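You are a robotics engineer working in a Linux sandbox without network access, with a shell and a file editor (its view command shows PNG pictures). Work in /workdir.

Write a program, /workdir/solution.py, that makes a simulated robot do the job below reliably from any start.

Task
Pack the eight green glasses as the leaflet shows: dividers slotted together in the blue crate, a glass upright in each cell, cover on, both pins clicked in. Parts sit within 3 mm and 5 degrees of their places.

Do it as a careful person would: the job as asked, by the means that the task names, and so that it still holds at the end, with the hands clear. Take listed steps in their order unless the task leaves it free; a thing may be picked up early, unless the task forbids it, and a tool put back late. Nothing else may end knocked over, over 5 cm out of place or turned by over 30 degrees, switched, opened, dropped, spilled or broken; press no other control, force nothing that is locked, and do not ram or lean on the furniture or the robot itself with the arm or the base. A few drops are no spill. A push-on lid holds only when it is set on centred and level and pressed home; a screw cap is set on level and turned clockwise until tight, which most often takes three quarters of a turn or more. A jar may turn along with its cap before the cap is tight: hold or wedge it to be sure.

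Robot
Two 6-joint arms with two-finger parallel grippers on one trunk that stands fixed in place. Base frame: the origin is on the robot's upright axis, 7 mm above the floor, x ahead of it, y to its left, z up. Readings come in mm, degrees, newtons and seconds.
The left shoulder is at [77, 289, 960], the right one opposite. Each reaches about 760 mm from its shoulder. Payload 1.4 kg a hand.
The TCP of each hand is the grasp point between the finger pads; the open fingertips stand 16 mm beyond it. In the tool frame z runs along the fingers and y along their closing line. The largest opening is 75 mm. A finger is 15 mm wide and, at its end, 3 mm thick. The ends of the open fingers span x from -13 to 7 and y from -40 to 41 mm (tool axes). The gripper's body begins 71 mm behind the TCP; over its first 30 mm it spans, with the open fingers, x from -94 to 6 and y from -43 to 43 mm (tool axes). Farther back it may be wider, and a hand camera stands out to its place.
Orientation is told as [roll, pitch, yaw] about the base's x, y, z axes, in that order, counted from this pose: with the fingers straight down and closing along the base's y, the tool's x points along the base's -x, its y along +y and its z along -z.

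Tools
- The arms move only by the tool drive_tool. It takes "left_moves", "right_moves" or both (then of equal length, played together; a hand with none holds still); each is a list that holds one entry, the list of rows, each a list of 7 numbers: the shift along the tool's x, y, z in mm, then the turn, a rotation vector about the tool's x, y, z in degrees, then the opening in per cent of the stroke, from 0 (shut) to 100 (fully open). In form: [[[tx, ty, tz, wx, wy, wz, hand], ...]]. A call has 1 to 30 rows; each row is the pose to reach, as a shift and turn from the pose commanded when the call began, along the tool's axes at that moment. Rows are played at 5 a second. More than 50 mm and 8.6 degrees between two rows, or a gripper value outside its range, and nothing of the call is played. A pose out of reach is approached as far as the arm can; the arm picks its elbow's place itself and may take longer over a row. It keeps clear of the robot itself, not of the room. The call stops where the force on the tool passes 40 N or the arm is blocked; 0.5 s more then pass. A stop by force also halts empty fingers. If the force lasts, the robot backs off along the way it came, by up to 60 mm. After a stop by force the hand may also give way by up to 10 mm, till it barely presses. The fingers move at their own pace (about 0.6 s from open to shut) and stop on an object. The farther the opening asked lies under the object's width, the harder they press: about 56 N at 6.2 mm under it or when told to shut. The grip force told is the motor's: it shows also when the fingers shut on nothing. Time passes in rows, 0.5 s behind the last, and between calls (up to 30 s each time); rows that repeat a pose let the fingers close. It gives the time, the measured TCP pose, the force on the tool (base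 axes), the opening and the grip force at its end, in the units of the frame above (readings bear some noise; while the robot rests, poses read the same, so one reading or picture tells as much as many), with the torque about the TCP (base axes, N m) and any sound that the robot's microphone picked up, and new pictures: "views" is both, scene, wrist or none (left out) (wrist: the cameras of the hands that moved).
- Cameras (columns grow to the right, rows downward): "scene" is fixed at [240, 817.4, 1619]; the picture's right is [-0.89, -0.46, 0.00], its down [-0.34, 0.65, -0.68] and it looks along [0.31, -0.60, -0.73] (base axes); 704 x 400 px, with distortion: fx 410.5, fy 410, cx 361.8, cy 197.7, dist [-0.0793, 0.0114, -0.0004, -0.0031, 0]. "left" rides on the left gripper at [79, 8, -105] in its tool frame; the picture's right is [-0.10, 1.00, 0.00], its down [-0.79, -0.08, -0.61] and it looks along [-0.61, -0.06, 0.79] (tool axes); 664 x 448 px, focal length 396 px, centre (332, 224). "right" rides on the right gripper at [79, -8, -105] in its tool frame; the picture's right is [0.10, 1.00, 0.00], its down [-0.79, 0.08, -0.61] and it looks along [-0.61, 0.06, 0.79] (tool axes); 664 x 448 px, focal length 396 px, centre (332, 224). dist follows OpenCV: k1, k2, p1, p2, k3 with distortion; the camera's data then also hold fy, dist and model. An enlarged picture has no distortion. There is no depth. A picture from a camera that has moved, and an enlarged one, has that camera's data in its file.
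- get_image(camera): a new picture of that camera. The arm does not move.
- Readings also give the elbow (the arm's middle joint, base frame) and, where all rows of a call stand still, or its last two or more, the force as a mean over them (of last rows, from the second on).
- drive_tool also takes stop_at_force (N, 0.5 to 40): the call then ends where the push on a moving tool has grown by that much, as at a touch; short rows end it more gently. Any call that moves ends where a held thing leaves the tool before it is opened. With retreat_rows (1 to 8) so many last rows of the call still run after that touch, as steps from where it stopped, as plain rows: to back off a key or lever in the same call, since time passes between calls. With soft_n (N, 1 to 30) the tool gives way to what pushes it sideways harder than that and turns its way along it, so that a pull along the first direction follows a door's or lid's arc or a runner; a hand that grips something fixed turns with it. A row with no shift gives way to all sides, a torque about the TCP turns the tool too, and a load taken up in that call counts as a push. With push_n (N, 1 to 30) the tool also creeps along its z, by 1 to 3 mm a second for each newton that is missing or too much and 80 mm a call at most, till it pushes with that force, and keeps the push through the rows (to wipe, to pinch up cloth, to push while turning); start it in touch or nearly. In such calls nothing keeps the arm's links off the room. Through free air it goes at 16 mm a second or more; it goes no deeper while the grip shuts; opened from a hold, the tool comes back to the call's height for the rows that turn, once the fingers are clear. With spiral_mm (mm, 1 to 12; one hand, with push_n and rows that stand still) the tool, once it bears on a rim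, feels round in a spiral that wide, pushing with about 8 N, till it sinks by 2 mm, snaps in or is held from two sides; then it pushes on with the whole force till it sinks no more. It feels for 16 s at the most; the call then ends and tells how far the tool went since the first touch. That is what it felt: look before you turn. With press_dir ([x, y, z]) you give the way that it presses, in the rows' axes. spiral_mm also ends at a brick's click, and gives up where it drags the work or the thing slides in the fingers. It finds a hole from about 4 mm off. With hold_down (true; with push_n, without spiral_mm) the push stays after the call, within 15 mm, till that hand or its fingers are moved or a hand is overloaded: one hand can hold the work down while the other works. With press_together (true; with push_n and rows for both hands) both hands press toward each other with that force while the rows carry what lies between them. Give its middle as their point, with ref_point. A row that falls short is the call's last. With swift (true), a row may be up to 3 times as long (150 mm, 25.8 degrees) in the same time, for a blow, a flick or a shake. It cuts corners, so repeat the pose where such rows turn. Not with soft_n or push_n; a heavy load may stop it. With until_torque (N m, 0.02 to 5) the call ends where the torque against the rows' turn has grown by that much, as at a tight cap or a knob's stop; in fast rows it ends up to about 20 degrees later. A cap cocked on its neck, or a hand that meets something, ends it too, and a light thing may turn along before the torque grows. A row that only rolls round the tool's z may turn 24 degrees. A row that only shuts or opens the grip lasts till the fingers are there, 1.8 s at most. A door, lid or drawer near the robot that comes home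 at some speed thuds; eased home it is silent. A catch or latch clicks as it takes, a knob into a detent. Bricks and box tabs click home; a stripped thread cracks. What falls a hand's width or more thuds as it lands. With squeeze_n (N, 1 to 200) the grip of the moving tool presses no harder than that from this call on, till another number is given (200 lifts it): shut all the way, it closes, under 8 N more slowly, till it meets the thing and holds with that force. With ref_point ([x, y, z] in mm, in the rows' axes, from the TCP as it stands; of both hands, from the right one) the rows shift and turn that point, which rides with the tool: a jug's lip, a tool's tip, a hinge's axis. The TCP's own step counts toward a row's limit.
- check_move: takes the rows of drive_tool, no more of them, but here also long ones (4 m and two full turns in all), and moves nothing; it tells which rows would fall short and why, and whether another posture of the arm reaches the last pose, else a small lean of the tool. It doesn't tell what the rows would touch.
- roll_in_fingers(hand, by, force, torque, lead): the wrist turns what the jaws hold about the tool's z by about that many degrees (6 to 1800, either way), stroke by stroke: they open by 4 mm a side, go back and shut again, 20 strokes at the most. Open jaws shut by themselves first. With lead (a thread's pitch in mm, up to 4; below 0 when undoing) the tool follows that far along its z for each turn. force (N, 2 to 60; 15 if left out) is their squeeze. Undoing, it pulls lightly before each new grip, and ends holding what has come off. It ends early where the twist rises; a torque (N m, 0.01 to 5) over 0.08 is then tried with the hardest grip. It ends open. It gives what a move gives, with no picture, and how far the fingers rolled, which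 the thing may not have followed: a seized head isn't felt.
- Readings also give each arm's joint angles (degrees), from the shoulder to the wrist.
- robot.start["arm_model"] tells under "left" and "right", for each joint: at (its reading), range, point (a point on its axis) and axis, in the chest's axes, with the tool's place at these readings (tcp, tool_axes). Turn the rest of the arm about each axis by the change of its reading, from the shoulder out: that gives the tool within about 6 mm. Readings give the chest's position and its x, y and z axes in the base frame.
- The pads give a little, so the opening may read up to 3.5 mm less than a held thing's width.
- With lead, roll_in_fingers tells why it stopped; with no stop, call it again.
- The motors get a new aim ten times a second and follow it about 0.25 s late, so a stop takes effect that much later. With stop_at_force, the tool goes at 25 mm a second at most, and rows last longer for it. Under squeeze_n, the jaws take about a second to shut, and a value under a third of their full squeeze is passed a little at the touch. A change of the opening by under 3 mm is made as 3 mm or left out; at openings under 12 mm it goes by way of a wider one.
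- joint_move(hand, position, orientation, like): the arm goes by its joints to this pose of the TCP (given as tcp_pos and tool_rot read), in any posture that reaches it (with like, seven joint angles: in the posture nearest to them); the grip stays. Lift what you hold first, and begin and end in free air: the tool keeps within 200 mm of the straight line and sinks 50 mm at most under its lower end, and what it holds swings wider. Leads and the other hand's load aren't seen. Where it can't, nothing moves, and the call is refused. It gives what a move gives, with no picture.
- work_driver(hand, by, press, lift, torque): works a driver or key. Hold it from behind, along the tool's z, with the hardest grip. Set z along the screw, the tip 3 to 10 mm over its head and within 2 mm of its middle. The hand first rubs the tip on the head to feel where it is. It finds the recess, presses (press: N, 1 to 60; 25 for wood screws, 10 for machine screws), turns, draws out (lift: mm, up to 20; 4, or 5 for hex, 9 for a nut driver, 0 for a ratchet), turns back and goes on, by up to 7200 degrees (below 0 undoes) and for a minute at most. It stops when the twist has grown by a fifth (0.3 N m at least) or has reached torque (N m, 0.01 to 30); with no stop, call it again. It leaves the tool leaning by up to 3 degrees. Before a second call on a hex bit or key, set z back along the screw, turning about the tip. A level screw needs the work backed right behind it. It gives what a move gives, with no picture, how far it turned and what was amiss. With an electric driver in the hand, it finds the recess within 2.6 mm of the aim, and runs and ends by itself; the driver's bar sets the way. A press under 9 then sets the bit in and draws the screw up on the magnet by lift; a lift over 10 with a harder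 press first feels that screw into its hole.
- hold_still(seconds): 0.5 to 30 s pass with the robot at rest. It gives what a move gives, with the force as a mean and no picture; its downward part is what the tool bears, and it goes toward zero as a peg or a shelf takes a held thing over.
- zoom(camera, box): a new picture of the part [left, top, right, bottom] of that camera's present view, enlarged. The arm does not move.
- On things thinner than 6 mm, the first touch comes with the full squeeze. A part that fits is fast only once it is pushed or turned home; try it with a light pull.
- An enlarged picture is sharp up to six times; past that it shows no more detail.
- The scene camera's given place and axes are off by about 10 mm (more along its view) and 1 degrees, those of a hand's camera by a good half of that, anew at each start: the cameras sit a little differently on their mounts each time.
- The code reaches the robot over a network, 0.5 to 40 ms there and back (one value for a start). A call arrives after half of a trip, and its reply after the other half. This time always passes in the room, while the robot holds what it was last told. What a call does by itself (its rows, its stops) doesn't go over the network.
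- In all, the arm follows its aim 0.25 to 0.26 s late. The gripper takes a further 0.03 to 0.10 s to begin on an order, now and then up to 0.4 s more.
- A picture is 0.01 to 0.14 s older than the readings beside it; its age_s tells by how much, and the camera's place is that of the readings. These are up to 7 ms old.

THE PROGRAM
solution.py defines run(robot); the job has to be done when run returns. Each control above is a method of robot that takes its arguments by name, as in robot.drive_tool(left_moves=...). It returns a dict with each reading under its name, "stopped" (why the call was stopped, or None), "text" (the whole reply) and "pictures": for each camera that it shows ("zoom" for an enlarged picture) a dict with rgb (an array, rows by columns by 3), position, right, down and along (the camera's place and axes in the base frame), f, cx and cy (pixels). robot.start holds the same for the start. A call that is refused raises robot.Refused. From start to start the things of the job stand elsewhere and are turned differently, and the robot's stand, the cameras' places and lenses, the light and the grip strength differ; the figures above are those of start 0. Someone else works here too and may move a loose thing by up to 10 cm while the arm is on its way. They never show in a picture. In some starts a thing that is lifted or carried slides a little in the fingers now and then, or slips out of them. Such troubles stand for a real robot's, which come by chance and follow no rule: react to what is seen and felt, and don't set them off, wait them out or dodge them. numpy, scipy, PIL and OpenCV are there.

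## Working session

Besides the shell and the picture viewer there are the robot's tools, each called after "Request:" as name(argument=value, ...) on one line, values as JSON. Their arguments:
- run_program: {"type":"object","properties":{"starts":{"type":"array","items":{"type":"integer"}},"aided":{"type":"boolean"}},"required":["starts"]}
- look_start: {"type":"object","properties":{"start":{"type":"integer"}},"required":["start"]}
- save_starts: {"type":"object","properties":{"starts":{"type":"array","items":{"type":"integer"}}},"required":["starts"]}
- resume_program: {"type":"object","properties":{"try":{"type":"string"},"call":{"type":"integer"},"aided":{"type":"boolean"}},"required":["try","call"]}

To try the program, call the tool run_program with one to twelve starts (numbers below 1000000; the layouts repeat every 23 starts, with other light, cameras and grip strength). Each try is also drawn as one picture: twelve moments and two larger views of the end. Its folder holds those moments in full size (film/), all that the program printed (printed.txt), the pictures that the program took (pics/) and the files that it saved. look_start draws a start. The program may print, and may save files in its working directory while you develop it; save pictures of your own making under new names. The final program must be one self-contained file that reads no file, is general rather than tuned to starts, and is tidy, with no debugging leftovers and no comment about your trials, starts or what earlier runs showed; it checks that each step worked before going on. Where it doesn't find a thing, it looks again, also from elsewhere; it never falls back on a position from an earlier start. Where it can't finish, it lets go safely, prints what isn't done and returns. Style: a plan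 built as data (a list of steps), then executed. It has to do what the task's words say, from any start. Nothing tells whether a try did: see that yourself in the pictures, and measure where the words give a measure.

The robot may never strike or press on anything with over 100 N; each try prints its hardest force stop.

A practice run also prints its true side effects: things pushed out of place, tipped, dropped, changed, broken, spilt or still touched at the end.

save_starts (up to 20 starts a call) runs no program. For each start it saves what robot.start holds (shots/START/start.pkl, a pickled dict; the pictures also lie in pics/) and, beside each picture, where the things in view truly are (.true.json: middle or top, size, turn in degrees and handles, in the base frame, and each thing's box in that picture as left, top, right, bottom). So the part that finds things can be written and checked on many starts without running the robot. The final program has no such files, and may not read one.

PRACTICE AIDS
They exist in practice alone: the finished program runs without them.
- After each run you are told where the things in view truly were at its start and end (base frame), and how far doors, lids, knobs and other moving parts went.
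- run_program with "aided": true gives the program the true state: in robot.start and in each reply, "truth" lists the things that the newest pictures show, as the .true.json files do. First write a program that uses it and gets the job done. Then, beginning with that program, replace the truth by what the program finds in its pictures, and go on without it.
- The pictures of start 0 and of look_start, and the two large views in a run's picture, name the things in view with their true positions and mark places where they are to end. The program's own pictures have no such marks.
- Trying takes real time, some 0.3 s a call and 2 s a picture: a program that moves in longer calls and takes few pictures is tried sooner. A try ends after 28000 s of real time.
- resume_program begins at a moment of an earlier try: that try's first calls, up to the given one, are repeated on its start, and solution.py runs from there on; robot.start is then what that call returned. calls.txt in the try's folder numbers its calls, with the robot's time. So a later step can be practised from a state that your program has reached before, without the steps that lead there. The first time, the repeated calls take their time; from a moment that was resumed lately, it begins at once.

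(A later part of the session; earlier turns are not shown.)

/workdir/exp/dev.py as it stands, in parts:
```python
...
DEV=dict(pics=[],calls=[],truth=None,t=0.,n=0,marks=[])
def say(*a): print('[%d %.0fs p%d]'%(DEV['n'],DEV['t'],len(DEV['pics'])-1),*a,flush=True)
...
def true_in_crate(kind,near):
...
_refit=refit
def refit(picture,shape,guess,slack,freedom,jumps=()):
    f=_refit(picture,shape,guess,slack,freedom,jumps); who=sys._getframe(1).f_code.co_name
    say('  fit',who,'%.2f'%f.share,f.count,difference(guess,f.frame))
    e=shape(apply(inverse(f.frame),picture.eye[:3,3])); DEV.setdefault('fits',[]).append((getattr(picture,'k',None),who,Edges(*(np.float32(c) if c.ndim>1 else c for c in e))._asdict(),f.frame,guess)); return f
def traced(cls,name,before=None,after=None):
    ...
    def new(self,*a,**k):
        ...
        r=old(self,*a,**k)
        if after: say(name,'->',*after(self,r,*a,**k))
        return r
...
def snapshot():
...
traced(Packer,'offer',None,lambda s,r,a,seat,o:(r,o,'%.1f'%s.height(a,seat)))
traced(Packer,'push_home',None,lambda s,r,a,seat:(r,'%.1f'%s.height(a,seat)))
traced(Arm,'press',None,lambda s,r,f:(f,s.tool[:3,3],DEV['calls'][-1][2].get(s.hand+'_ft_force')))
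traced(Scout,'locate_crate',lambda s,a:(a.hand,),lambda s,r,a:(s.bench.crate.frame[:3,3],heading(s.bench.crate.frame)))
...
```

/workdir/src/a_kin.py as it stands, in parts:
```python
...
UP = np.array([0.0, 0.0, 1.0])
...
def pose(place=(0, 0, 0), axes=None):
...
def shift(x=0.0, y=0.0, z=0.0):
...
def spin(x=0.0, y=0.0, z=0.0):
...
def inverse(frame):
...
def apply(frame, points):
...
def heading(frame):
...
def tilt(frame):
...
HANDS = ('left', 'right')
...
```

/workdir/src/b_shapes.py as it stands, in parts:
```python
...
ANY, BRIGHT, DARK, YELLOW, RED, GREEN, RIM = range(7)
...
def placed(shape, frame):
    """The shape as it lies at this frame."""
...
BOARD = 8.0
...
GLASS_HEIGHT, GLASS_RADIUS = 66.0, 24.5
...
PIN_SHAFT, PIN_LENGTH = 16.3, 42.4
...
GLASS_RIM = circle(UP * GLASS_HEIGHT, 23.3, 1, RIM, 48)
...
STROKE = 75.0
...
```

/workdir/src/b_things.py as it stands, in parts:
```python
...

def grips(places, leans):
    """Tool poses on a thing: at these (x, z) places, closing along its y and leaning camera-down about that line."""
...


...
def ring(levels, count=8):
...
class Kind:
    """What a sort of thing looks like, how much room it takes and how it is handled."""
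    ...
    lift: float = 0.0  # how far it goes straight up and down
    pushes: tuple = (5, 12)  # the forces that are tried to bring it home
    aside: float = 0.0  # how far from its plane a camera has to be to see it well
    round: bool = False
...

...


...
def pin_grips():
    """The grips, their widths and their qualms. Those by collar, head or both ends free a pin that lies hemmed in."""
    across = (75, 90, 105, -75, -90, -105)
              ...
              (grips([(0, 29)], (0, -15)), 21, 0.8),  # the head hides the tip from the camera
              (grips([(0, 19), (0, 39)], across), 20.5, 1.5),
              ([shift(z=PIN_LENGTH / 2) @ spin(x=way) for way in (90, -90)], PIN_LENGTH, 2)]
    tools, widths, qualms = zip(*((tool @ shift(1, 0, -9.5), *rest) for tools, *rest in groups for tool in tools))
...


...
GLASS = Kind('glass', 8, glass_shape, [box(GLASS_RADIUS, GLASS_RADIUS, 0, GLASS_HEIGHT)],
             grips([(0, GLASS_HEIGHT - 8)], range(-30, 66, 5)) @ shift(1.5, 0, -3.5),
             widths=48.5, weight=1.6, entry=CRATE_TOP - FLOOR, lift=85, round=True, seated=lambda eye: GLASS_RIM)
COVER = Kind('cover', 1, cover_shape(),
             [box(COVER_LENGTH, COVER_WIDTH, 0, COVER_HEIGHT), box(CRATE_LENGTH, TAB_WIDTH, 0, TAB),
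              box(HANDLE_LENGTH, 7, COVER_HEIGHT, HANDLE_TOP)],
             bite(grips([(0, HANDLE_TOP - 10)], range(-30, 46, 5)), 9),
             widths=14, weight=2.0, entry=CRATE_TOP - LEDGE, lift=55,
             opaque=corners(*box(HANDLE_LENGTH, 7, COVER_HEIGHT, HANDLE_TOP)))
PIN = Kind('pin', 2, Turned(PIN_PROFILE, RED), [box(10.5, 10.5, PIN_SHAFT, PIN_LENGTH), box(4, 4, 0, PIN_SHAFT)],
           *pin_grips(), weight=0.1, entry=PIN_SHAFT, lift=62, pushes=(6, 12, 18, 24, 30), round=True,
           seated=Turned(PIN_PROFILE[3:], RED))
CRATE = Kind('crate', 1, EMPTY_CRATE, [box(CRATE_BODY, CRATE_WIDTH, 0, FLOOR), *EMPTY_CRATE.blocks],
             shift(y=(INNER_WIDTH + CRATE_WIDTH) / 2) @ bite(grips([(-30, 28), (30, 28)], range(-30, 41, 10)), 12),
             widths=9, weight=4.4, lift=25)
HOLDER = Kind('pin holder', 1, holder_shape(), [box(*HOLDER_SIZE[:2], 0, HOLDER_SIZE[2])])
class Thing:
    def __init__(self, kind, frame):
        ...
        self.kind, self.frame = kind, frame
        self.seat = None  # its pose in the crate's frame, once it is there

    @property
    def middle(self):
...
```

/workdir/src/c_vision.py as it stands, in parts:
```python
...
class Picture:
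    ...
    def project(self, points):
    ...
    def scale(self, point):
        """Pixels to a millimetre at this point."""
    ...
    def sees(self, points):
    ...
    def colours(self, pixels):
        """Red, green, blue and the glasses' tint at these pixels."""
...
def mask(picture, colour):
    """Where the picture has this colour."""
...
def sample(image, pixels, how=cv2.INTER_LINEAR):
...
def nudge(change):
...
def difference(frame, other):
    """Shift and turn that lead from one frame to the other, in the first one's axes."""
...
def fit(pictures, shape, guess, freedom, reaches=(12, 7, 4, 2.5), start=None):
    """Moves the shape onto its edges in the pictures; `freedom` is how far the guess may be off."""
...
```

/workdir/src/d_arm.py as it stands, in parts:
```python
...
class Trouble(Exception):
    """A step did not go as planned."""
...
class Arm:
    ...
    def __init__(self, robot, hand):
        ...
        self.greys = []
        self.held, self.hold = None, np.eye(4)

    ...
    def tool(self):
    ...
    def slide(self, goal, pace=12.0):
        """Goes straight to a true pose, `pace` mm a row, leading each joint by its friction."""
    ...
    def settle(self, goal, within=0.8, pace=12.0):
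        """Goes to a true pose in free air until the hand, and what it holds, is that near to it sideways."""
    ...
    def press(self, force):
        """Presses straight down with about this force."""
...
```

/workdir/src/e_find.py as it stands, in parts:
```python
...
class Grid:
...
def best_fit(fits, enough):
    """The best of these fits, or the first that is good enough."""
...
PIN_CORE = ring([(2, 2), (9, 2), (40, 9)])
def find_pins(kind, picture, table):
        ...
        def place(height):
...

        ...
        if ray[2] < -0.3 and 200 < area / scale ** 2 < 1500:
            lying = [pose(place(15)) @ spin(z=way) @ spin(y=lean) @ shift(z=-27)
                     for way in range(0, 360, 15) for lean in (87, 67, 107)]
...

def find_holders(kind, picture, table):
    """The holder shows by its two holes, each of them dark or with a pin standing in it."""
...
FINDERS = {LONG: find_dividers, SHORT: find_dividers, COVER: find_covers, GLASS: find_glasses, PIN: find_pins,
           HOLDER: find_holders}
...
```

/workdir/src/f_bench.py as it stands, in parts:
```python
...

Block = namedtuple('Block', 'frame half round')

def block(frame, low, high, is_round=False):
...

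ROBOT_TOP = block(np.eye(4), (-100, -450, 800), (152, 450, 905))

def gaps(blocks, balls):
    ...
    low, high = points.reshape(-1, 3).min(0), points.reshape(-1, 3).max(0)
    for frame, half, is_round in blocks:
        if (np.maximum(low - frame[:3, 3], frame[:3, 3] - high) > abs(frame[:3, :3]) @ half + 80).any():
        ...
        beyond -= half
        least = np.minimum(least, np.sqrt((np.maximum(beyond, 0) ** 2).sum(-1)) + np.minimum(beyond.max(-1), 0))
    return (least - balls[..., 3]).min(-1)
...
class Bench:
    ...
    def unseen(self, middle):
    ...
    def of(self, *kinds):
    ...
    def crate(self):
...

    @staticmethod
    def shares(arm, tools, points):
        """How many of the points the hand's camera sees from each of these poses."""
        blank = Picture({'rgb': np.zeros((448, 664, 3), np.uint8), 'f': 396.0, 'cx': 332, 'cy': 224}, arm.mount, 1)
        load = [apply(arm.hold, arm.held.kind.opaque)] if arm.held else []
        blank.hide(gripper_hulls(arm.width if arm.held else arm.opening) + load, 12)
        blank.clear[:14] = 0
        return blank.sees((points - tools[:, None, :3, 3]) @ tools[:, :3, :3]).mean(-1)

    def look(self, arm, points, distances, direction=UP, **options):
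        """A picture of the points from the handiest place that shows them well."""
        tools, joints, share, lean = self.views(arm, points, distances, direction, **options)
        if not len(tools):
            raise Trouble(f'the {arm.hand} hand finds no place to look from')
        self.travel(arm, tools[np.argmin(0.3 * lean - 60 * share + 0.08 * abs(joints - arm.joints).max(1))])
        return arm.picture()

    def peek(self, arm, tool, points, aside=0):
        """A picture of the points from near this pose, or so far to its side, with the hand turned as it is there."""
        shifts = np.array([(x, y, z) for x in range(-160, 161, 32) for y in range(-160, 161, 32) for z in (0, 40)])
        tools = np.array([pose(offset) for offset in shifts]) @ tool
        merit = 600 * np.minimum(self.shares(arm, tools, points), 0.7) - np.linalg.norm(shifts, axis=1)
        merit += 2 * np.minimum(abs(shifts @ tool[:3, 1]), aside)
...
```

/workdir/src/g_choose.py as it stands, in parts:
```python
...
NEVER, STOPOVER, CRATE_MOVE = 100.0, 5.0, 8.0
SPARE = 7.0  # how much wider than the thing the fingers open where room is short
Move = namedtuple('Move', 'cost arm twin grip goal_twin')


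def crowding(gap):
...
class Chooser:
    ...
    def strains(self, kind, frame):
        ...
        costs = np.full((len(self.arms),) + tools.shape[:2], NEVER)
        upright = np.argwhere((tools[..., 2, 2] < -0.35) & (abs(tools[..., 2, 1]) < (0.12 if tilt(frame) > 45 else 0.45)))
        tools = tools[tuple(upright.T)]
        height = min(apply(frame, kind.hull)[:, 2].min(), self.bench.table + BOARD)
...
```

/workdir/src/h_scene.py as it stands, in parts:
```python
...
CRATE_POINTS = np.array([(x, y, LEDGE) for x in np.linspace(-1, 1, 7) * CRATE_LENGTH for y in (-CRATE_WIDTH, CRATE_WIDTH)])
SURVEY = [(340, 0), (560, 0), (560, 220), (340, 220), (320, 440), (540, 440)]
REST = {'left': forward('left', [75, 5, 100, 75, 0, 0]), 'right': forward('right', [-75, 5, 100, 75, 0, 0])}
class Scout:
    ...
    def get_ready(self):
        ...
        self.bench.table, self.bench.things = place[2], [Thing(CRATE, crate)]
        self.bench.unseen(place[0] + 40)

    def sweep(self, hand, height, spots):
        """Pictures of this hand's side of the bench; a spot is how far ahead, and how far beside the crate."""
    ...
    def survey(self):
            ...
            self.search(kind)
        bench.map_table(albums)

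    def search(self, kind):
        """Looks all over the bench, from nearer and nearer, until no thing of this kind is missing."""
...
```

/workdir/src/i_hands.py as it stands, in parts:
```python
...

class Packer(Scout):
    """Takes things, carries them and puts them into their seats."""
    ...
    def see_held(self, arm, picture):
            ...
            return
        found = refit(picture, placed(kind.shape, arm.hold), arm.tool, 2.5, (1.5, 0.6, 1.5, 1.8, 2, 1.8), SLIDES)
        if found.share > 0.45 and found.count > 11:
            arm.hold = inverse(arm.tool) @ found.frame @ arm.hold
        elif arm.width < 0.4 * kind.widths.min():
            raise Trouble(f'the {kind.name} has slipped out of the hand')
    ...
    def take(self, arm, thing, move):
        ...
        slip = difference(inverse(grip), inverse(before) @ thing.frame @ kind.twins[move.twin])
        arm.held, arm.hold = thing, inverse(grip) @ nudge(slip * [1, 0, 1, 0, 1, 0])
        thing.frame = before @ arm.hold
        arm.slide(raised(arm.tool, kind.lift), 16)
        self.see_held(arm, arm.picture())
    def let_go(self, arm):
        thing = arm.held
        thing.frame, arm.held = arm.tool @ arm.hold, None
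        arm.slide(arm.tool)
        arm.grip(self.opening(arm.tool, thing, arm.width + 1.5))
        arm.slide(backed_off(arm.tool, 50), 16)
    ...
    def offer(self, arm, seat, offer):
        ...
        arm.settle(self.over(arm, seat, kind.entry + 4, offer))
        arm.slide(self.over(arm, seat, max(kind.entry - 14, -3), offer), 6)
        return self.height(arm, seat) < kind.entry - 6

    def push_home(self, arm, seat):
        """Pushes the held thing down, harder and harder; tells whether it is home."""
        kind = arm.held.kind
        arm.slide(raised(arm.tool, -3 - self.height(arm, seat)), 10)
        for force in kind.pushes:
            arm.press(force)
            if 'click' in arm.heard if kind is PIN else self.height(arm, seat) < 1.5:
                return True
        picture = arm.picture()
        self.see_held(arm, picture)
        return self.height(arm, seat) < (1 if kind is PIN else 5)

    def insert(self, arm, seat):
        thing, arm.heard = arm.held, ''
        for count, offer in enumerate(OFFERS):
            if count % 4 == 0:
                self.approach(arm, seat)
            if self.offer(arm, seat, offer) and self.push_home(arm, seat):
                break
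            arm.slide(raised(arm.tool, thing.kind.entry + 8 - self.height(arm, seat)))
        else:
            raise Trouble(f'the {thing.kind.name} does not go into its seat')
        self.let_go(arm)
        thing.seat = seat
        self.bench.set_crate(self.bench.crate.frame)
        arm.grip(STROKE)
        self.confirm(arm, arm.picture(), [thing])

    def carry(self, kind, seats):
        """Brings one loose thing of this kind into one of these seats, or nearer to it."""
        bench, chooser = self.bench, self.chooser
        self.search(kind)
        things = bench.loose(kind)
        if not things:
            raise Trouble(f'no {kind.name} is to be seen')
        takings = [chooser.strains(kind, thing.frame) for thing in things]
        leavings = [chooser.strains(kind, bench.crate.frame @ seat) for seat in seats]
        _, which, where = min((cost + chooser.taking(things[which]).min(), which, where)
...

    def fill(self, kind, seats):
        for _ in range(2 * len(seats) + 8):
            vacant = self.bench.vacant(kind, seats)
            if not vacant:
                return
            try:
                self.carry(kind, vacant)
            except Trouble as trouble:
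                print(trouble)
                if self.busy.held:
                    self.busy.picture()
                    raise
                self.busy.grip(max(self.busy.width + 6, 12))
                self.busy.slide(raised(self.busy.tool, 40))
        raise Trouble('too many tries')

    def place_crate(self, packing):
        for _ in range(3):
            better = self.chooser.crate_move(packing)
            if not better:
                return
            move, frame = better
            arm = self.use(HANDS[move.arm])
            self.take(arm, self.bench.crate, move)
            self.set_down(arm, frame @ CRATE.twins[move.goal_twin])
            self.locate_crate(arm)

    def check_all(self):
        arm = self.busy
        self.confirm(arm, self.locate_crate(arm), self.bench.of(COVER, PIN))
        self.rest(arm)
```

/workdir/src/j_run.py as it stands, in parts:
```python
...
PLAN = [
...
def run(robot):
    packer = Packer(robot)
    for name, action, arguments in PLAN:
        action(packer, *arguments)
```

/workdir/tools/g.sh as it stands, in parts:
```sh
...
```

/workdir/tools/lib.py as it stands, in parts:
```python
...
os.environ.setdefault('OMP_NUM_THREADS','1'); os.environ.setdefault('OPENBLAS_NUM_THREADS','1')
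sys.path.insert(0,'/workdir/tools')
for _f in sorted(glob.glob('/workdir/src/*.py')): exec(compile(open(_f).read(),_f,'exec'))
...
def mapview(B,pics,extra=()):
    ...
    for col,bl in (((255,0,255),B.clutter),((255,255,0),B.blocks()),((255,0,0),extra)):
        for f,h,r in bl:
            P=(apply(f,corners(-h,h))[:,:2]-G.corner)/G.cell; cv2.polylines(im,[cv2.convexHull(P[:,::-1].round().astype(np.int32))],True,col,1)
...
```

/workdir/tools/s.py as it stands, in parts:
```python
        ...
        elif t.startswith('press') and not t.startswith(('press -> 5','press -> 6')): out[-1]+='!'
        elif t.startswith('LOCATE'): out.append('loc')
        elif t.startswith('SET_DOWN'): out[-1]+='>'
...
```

```bash
cd /workdir && cat > tools/q.py <<'EOF'
from lib import *
import collections
disc=ring([(60,6),(60,12),(60,18)],12)
for s in (4,10,12,14):
    R=Run(f'runs/019_start{s}'); pos=[];neg=[]
    for k,who,e,f,g in R.D['fits']:
        if who=='in_seat' and len(e['cue']) and e['cue'][0]==RIM:
            for kk,L in ((k,pos),(k-7,neg),(k-9,neg)):
                p=R.pic(kk); X=apply(g,disc); X=X[p.sees(X)]
                if len(X)>20: L.append('%.0f/%.1f'%(p.colours(p.project(X))[:,3].mean(),sample(mask(p,'green'),p.project(X)).mean()))
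    print(s,pos,neg)
EOF
python3 tools/q.py; grep -h -B0 "fit in_seat" runs/019_start{10,12}/out.txt | awk '{printf "%s/%s ",$6,$7}'; python3 tools/v.py -s 0.75 14:149,150,193,195,196 12:153
```

```text
4 ['39/0.2', '39/0.1', '41/0.1', '42/0.1', '45/0.1', '20/0.2', '48/0.5', '27/0.3', '30/0.5'] ['0/0.0', '0/0.0', '2/0.0', '0/0.0', '0/0.0', '0/0.0', '0/0.0', '0/0.0', '0/0.0']
10 ['40/0.1', '42/0.1', '39/0.1', '30/0.4', '43/0.1', '45/0.1', '46/0.2', '46/0.1'] ['0/0.0', '0/0.0', '0/0.0', '0/0.0', '3/0.0', '3/0.0', '0/0.0', '4/0.0', '30/0.1', '2/0.0', '3/0.0', '4/0.0', '4/0.0', '69/1.0']
12 ['46/0.2', '45/0.2', '49/0.4', '46/0.1', '47/0.4', '47/0.2', '58/0.3', '51/0.1'] ['0/0.0', '0/0.0', '2/0.0', '1/0.0', '26/0.2', '10/0.1', '2/0.0', '3/0.0', '1/0.0', '1/0.0', '10/0.1', '56/0.9']
14 ['30/0.4', '51/0.2', '51/0.4', '48/0.4', '33/0.6', '54/0.4', '60/0.3', '60/0.1', '68/0.6'] ['1/0.0', '3/0.0', '12/0.2', '1/0.0', '0/0.0', '51/0.8', '3/0.0', '1/0.0', '61/0.8']
0.97/62 / 1.00/36 / 1.00/36 / 1.00/36 / 0.75/36 / 0.88/42 / 0.81/39 / 0.79/38 / 0.77/37 / 0.88/42 / 0.88/42 / 0.96/46 / 0.82/122 / 1.00/64 / 1.00/36 / 1.00/36 / 1.00/36 / 0.73/35 / 0.83/40 / 0.75/36 / 0.79/38 / 0.79/38 / 0.88/42 / 0.79/38 / 0.71/34 / 0.80/119 / 0.73/49 / 0.91/53 / 0.93/198 0.00/0 0.18/12 0.98/57 0.90/36 
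```

View /workdir/view/a.png

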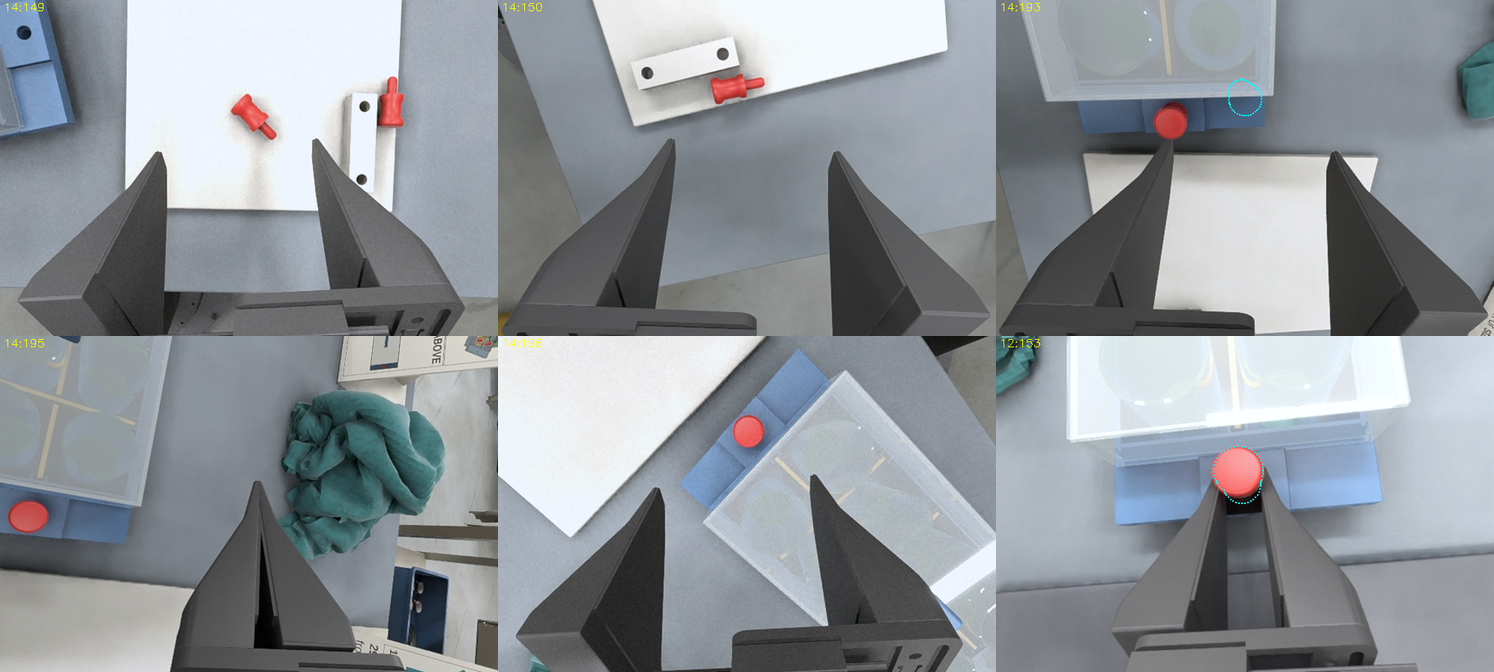

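```bash
cd /workdir && sh tools/g.sh 019_start14 745 765 "fit see_held"; cat >> tools/lib.py <<'EOF'
class Rb: pass
def state(R,n):
    r=Rb(); r.start=pickle.load(open('/workdir/shots/0/start.pkl','rb')); J=Packer(r); n=max(k for k in R.D['states'] if k<=n); S=pickle.loads(R.D['states'][n]); B=J.bench
    vars(B).update(S['bench']); B.clutter=[Block(*b) for b in B.clutter]; B.bare=R.D['bare']; B.things=[]
    for name,v in S['things']: t=Thing([k for k in (CRATE,*FINDERS) if k.name==name][0],v['frame']); vars(t).update(v); B.things.append(t)
    for h,(v,k) in S['arms'].items(): vars(J.arms[h]).update(v); J.arms[h].held=None if k is None else B.things[k]
    return J
def track(R,name):
    last=None
    for k,d in enumerate(R.P):
        now=[(t['centre'],t['yaw'],t['tilt']) for t in d['truth'] or [] if name in t['name']]
        if now and (last is None or any(min(np.linalg.norm(np.subtract(a[0],b[0])) for b in last)>2.5 for a in now)): print('p%d c%d'%(k,d['n']),now); last=now
EOF
cat > tools/q.py <<'EOF'
from lib import *
R=Run('runs/019_start14'); track(R,'blue glass')
J=state(R,563); B=J.bench; CH=J.chooser
for t in B.of(PIN,HOLDER): print(t.kind.name,t.middle,t.frame[:3,2],heading(t.frame))
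for t in B.of(PIN):
    print(CH.strains(PIN,t.frame).min((0,1)).round(1)); print(CH.taking(t).min((0,1)).round(1))
EOF
python3 tools/q.py
```

```text
[749 p190] offer -> True (0, 0, 0) 10.1
[751 p190] press -> 6 [499.7 35.1 807.1] [-2.1, -0.2, 5.4]
[752 p190] press -> 12 [499.6 34.7 803.6] [-2.5, -1.3, 12.1]
[753 p190] TEXT drive_tool None heard: snap
[753 p190] press -> 18 [498.2 35.7 798.2] [0.6, -0.4, 18.9]
[754 p190] press -> 24 [498.4 33.4 795.8] [-2.6, -0.7, 24.2]
[755 p190] press -> 30 [494.2 33.3 788.2] [-2.5, -1.2, 30.8]
[756 p191] see_held -> width 19.7 true-est [ 0.6 -9.8 15.3] yaw -8.0 tilt 1/2.6
[756 p191] push_home -> True -15.5
[761 p192] fit in_seat 0.10 7 [ 2.5 0.5 -0. -0.1 0.2 0. ]
[763 p193] fit in_seat 0.07 4 [-0.2 -0.7 -0. 0. 0. -0. ]
[765 p194] fit in_seat 0.17 11 [ 1.6 -1.2 -0.1 0.1 0.1 -0. ]
the pin does not show in its seat
p0 c6 [([425.0, 174.0, 765.0], 117.0, 0)]
p192 c761 [([407.0, 157.0, 765.0], 107.0, 0)]
p200 c791 [([404.0, 160.0, 781.0], 106.0, 7)]
p201 c793 [([396.0, 206.0, 765.0], 110.0, 0)]
pin [ 529.8  -243.43  754.45] [-0.96 -0.19  0.2 ] 11.39225403864734
pin holder [ 488.97 -226.79  759.45] [-0. -0.  1.] 13.41580090069408
pin [ 486.81 -137.75  759.45] [ 0.5   0.87 -0.03] 60.26924816538322
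[100.  100.  100.  100.  100.  100.  100.  100.    0.8   0.6   0.4 100.  100.  100.  100.    0.2 100.  100.  100.8 100.8 101.5 101.5 101.5   1.8 101.5 101.5 101.5 101.5 101.5   1.7 101.5 101.5 102.
 102. ]
[100.  100.  100.  100.  100.  100.  100.  100.  100.  100.  100.  100.  100.  100.  100.  100.  100.  100.  100.8 100.8 101.5 101.5 101.5 101.5 101.5 101.5 101.5 101.5 101.5 101.5 101.5 101.5 102.
 102. ]
[100.  100.  100.  100.  100.  100.  100.    0.9 100.  100.  100.  100.  100.    0.4   0.3 100.  100.  100.  100.8 100.8 101.5   1.8   1.8 101.5 101.5 101.5 101.5   2.    1.8 101.5 101.5 101.5   2.3
 102. ]
[100.  100.  100.  100.  100.  100.  100.    0.9 100.  100.  100.  100.  100.    0.4   0.3 100.  100.  100.  100.8 100.8 101.5   1.8   1.8 101.5 101.5 101.5 101.5   2.    1.8 101.5 101.5 101.5   2.3
 102. ]
```

```bash
cd /workdir && cat > /tmp/edit3.py <<'EOF'
import sys; sys.path.insert(0,'/workdir/tools')
from ed import *
sub('f_bench.py',"Block = namedtuple('Block', 'frame half round')","Block = namedtuple('Block', 'frame half round skin', defaults=(0.0,))")
sub('f_bench.py',"block(np.eye(4), (-100, -450, 800), (152, 450, 905))","block(np.eye(4), (-100, -435, 800), (146, 435, 895))._replace(skin=26.0)")
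sub('f_bench.py',"for frame, half, is_round in blocks:","for frame, half, is_round, skin in blocks:")
sub('f_bench.py',"+ np.minimum(beyond.max(-1), 0))","+ np.minimum(beyond.max(-1), 0) - skin)")
sub('/workdir/tools/lib.py',"for f,h,r in bl:","for f,h,*_ in bl:")
between('c_vision.py',"def refit(",None,'''def refit(picture, shape, guess, slack, freedom, jumps=(), margin=0.06):
    """Fits a shape whose edges may be `slack` mm from the guess; a jump away from it has to gain by the margin."""
    reach = max(slack * picture.scale(guess[:3, 3]), 4)
    reaches = np.geomspace(reach, 2.5, 2 + int(2 * math.log(reach / 2.5)))
    first = fit([picture], shape, guess, freedom, reaches)
    others = [fit([picture], shape, guess @ jump, freedom, reaches) for jump in jumps if first.share < 0.97 - margin]
    better = [other for other in others if other.share > first.share + margin and other.count > first.count]
    return max(better, key=lambda found: found.share, default=first)
''')
sub('b_things.py',"widths=9, weight=4.4","widths=12, weight=4.4")
sub('b_things.py',"pushes=(6, 12, 18, 24, 30), round=True,\n           seated","round=True, seated")
sub('b_things.py',"    pushes: tuple = (5, 12)  # the forces that are tried to bring it home\n","")
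sub('b_things.py',", seated=lambda eye: GLASS_RIM)",")")
sub('b_things.py',"20.5, 1.5),\n","20.5, 1.5), (grips([(0, 7)], across), 7.9, 2),\n")
sub('b_things.py',"Those by collar, head or both ends free a pin that lies hemmed in.","The last ones free a pin that lies hemmed in.")
sub('g_choose.py',"""        upright = np.argwhere((tools[..., 2, 2] < -0.35) & (abs(tools[..., 2, 1]) < (0.12 if tilt(frame) > 45 else 0.45)))
""","""        askew = np.where((tilt(frame) > 45) & (abs(kind.grips[:, 2, 1]) < 0.5), 0.12, 0.45)
        upright = np.argwhere((tools[..., 2, 2] < -0.35) & (abs(tools[..., 2, 1]) < askew))
""")
between('e_find.py',"            lying = [pose(place(15))","def find_holders",'''            lying = [pose(place(15)) @ spin(z=way) @ spin(y=87) for way in range(0, 360, 12)]
            lying.sort(key=lambda guess: -sample(red, picture.project(apply(guess @ shift(z=-27), PIN_CORE))).mean())
            guesses = [(guess, (4, 5, 5, 10, 2, 1), [spin(y=-18), spin(y=18)]) for guess in lying[:2]]
            guesses.append((pose(place(31)), (5, 5, 5, 2, 2, 1), []))
            found = best_fit((refit(picture, placed(kind.shape, shift(z=-27)), guess, 5, *rest)
                              for guess, *rest in guesses), 0.95)
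            yield found._replace(frame=found.frame @ shift(z=-27))


''')
sub('d_arm.py',"self.held, self.hold = None, np.eye(4)","self.held = None\n        self.grasp = self.hold = np.eye(4)  # the held thing's pose in the hand: as gripped, and as last seen")
between('h_scene.py',"    @staticmethod\n    def in_seat",None,'''    @staticmethod
    def in_seat(picture, thing):
        if thing.kind is GLASS:
            points = apply(thing.frame, GLASS_MOUTH)
            points = points[picture.sees(points)]
            return len(points) > 12 and picture.colours(picture.project(points))[:, 3].mean() > 12
        found = refit(picture, thing.kind.seated, thing.frame, 5, (2.5, 2.5, 1, 0.7, 0.7, 0.7))
        return found.share > 0.5 and found.count > 9 and np.linalg.norm(difference(thing.frame, found.frame)[:3]) < 7

    def confirm(self, arm, picture, things):
        """Makes sure that these things are in their seats; one that several looks don't show there is forgotten."""
        def looks(thing):
            yield picture
            yield self.locate_crate(arm)
            for side in (0.3, -0.3):
                yield self.bench.look(arm, thing.hull, (220, 270), UP + side * self.bench.crate.frame[:3, 1])

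        for thing in things:
            if not any(self.in_seat(look, thing) for look in looks(thing)):
                self.bench.things.remove(thing)
                raise Trouble(f'the {thing.kind.name} does not show in its seat')
''')
sub('h_scene.py',"SURVEY = ","GLASS_MOUTH = ring([(GLASS_HEIGHT - 6, radius) for radius in (6, 12, 18)], 12)\nSURVEY = ")
H='i_hands.py'
between(H,"        found = refit(picture, placed(kind.shape, arm.hold)","        elif arm.width <",'''        found = refit(picture, placed(kind.shape, arm.grasp), arm.tool, 2.5, (1.5, 0.6, 1.5, 1.8, 2, 1.8), SLIDES, 0.2)
        if found.share > 0.45 and found.count > 11:
            arm.hold = inverse(arm.tool) @ found.frame @ arm.grasp
''')
sub(H,"""        arm.held, arm.hold = thing, inverse(grip) @ nudge(slip * [1, 0, 1, 0, 1, 0])
        thing.frame = before @ arm.hold
""","""        arm.grasp = arm.hold = inverse(grip) @ nudge(slip * [1, 0, 1, 0, 1, 0])
        arm.held, thing.frame = thing, before @ arm.hold
        if kind is GLASS and tilt(thing.frame) < 3 and thing.frame[2, 3] > self.bench.table + 0.6 * BOARD:
            self.bench.vacated.append(np.array([*thing.frame[:2, 3], self.bench.table + BOARD]))
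""")
sub(H,"""        thing.frame, arm.held = arm.tool @ arm.hold, None
        arm.slide(arm.tool)
""","""        arm.press(2)
        thing.frame, arm.held = arm.tool @ arm.hold, None
        arm.press(0)
""")
between(H,"        arm.slide(self.over(arm, seat, max(kind.entry - 14, -3), offer), 6)","    def carry(",'''        arm.slide(self.over(arm, seat, max(kind.entry - 14, -3), offer), 6)
        if kind.entry > 20:
            if self.height(arm, seat) > kind.entry - 6:
                return False
            arm.slide(self.over(arm, seat, -3, offer), 10)
        arm.press(4)
        return self.height(arm, seat) < (8 if kind is PIN else 3)

    def insert(self, arm, seat):
        thing, arm.heard = arm.held, ''
        for count, offer in enumerate(OFFERS):
            if count % 4 == 0:
                self.approach(arm, seat)
            if self.offer(arm, seat, offer):
                break
            arm.slide(raised(arm.tool, thing.kind.entry + 8 - self.height(arm, seat)))
        else:
            raise Trouble(f'the {thing.kind.name} does not go into its seat')
        self.let_go(arm)
        thing.seat, thing.clicked = seat, clicked(arm)
        self.bench.set_crate(self.bench.crate.frame)
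        arm.grip(STROKE)
        self.confirm(arm, arm.picture(), [thing])

    def click_in(self, pin):
        """Presses with the shut fingertips on the head of a pin that stands in its hole, till it clicks."""
        bench = self.bench
        which, touch = self.chooser.push(pin)
        arm = self.use(HANDS[which])
        arm.opening = STROKE
        picture = bench.peek(arm, raised(pin.frame @ touch, 45), np.r_[pin.hull, apply(bench.crate.frame, CRATE_POINTS)])
        if not self.see_crate(arm, picture, 7):
            picture = self.locate_crate(arm)
        self.confirm(arm, picture, [pin])
        arm.opening, arm.heard = 0, ''
        bench.travel(arm, raised(pin.frame @ touch, 30))
        arm.slide(raised(pin.frame @ touch, 16))
        if not self.see_crate(arm, arm.picture(), 2, 0.3):
            raise Trouble('the crate is not where it was')
        arm.settle(raised(pin.frame @ touch, 13))
        arm.slide(pin.frame @ touch, 5)
        for force in range(6, 37, 5):
            arm.press(force)
            if clicked(arm) or np.hypot(*(arm.tool - pin.frame @ touch)[:2, 3]) > 9 + force / 4:
                break
        pin.clicked = clicked(arm)
        arm.press(4)
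        arm.slide(raised(arm.tool, 40))

''')
sub(H,"class Packer(Scout):",'''def clicked(arm):
    return 'snap' in arm.heard or 'click' in arm.heard


class Packer(Scout):''')
between(H,"    def fill(",None,'''    def fill(self, kind, seats):
        """One more step toward having a thing in each of these seats; tells whether none was needed."""
        vacant = self.bench.vacant(kind, seats)
        proud = [pin for pin in self.bench.packed if pin.kind is PIN and not pin.clicked]
        if proud:
            self.click_in(proud[0])
        elif vacant:
            self.carry(kind, vacant)
        return not (proud or vacant)

    def place_crate(self, packing):
        """Moves the crate to where it is easier to pack; tells whether that was not needed."""
        better = self.chooser.crate_move(packing)
        if better:
            move, frame = better
            arm = self.use(HANDS[move.arm])
            before = self.bench.crate.frame
            self.locate_crate(arm)
            if np.linalg.norm(difference(before, self.bench.crate.frame)) < 8:
                self.take(arm, self.bench.crate, move)
                self.set_down(arm, frame @ CRATE.twins[move.goal_twin])
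                self.locate_crate(arm)
        return not better

    def check_all(self):
        arm = self.busy
        arm.opening = STROKE
        self.confirm(arm, self.locate_crate(arm), self.bench.of(COVER, PIN))
        self.rest(arm)
        return True

    def recover(self):
        arm = self.busy
        if arm.held:
            arm.picture()
            raise Trouble('holding')
        arm.grip(max(arm.width + 6, 12))
        arm.slide(raised(arm.tool, 40))
''')
sub('b_things.py',"once it is there\n","once it is there\n        self.clicked = False\n")
sub('b_things.py',"CRATE = Kind(","PIN_HEAD = Kind('pin', 0, PIN.shape, PIN.bulk, grips([(0, PIN_LENGTH)], range(-35, 56, 5)) @ shift(z=-16),\n                widths=-SPARE, lift=30, round=True)\nCRATE = Kind(")
sub('g_choose.py',"SPARE = 7.0  # how much wider than the thing the fingers open where room is short\n","")
sub('b_things.py',"def grips(places","SPARE = 7.0  # how much wider than the thing the fingers open where room is short\n\n\ndef grips(places")
sub('g_choose.py',"    @staticmethod\n    def pairing",'''    def push(self, pin):
        """The arm that best presses on a pin's head, and its tool's pose there in the pin's frame."""
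        costs = self.costs(PIN_HEAD, pin.frame, self.bench.blocks([pin]))
        arm, twin, grip = np.unravel_index(costs.argmin(), costs.shape)
        if costs.min() >= NEVER:
            raise Trouble('no hand can press on the pin')
        return arm, PIN_HEAD.holds[twin, grip]

    @staticmethod
    def pairing''')
sub('h_scene.py',"        self.bench.unseen(place[0] + 40)\n","        self.bench.unseen(place[0] + 40)\n        return True\n")
sub('h_scene.py',"        bench.map_table(albums)\n","        bench.map_table(albums)\n        return True\n")
between('j_run.py',"    for name, action",None,'''    for name, action, arguments in PLAN:
        for _ in range(14):
            try:
                if action(packer, *arguments):
                    break
            except Trouble as trouble:
                print(trouble)
                packer.recover()
        else:
            raise Trouble('too many tries')
''')
d='/workdir/exp/dev.py'
sub(d,"""def refit(picture,shape,guess,slack,freedom,jumps=()):
    f=_refit(picture,shape,guess,slack,freedom,jumps); who=sys._getframe(1).f_code.co_name
""","""def refit(picture,shape,guess,*a):
    f=_refit(picture,shape,guess,*a); who=sys._getframe(1).f_code.co_name
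    if who.startswith(('<','find')): return f
""")
sub(d,"traced(Packer,'push_home',None,lambda s,r,a,seat:(r,'%.1f'%s.height(a,seat)))","traced(Packer,'click_in',lambda s,p:(snapshot(),),lambda s,r,p:(s.busy.hand,'lean %.0f'%(180-tilt(s.busy.tool)),p.clicked,true_in_crate(PIN,p.seat[:3,3])))")
sub(d,"traced(Arm,'press',None,lambda s,r,f:(f,s.tool[:3,3],DEV['calls'][-1][2].get(s.hand+'_ft_force')))","traced(Arm,'press',None,lambda s,r,f:(f,s.tool[:3,3],DEV['calls'][-1][2].get(s.hand+'_ft_force')) if f>4 else None)")
sub(d,"        if after: say(name,'->',*after(self,r,*a,**k))","        w=after and after(self,r,*a,**k)\n        if w: say(name,'->',*w)")
sub('/workdir/tools/s.py',"        elif t.startswith('LOCATE')","        elif t.startswith('CLICK_IN'): out.append('push')\n        elif t.startswith('LOCATE')")
EOF
python3 /tmp/edit3.py && ./build.sh exp/dev.py && time sh tools/plan.sh | cut -c1-260
```

```text
2082 solution.py
0 CRATE L 59mm 47deg c0.5 (10.6s) | | | | | R12/12:1> R37/50:4 R3/3:0> L42/45:4 13.8s
1 CRATE R 91mm 78deg c0.4 (7.4s) | | | | | R38/18:2> L42/45:4 R3/3:1> R42/45:4 10.9s
2 CRATE L 57mm 89deg c0.4 (12.7s) | | | | | R3/3:1> L42/45:4 R3/3:1> R37/50:4 16.0s
3 (5.2s) | | | | | R12/12:1> R42/45:4 R18/18:1> L42/45:4 9.2s
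4 (10.0s) | | | | | R30/30:2 L12/12:1> L37/50:7 13.9s
5 CRATE L 64mm -55deg c0.3 (10.3s) | | | | | R15/15:2 R15/15:2 12.0s
6 CRATE L 96mm -80deg c0.4 (10.2s) | | | | | R3/3:0> R18/18:2> L42/45:4 R18/18:2> R42/45:4 14.9s
7 CRATE L 69mm -90deg c0.4 (16.2s) | | | | | L42/45:4 R3/3:0> R37/50:4 18.7s
8 CRATE L 12mm -85deg c0.3 (17.5s) | | | | | L6/18:1> L42/45:4 R3/3:0> R37/50:4 21.3s
9 CRATE R 46mm 41deg c0.2 (10.9s) | | | | | R12/12:0> L42/45:4 R41/46:5 13.6s
10 (5.4s) | | | | | R15/15:2 R3/3:0> L42/45:4 8.1s
11 CRATE L 83mm -69deg c0.4 (10.7s) | | | R55/55:5 | | R42/45:4 R3/3:1> L42/45:4 12.8s
12 (6.2s) | | | | | R30/30:3 R3/3:1> L42/45:4 9.1s
13 CRATE L 86mm -53deg c0.4 (8.3s) | | | | | R30/30:2 L44/50:4 9.6s
14 (6.1s) | | | | | L42/45:4 R32/55:6 7.4s
15 CRATE R 133mm -66deg c0.6 (5.8s) | | FAIL(1,0) | | | R37/50:5 R38/38:3> R32/55:9 9.0s
16 CRATE L 45mm -45deg c0.3 (15.2s) | | | | | R30/30:2 R20/10:5> L42/45:4 17.6s
17 CRATE R 47mm -39deg c0.5 (10.1s) | | | | | R42/45:4 R13/18:1> L42/45:4 12.9s
18 CRATE L 66mm 85deg c0.4 (15.3s) | | | R45/45:4 | | R3/3:1> R42/45:5 R3/3:0> L42/45:4 19.4s
19 CRATE L 31mm -69deg c0.3 (12.4s) | | | | | R37/50:5 R18/18:1> L42/45:4 15.3s
real	2m24.924s
user	4m22.893s
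sys	0m0.981s
```

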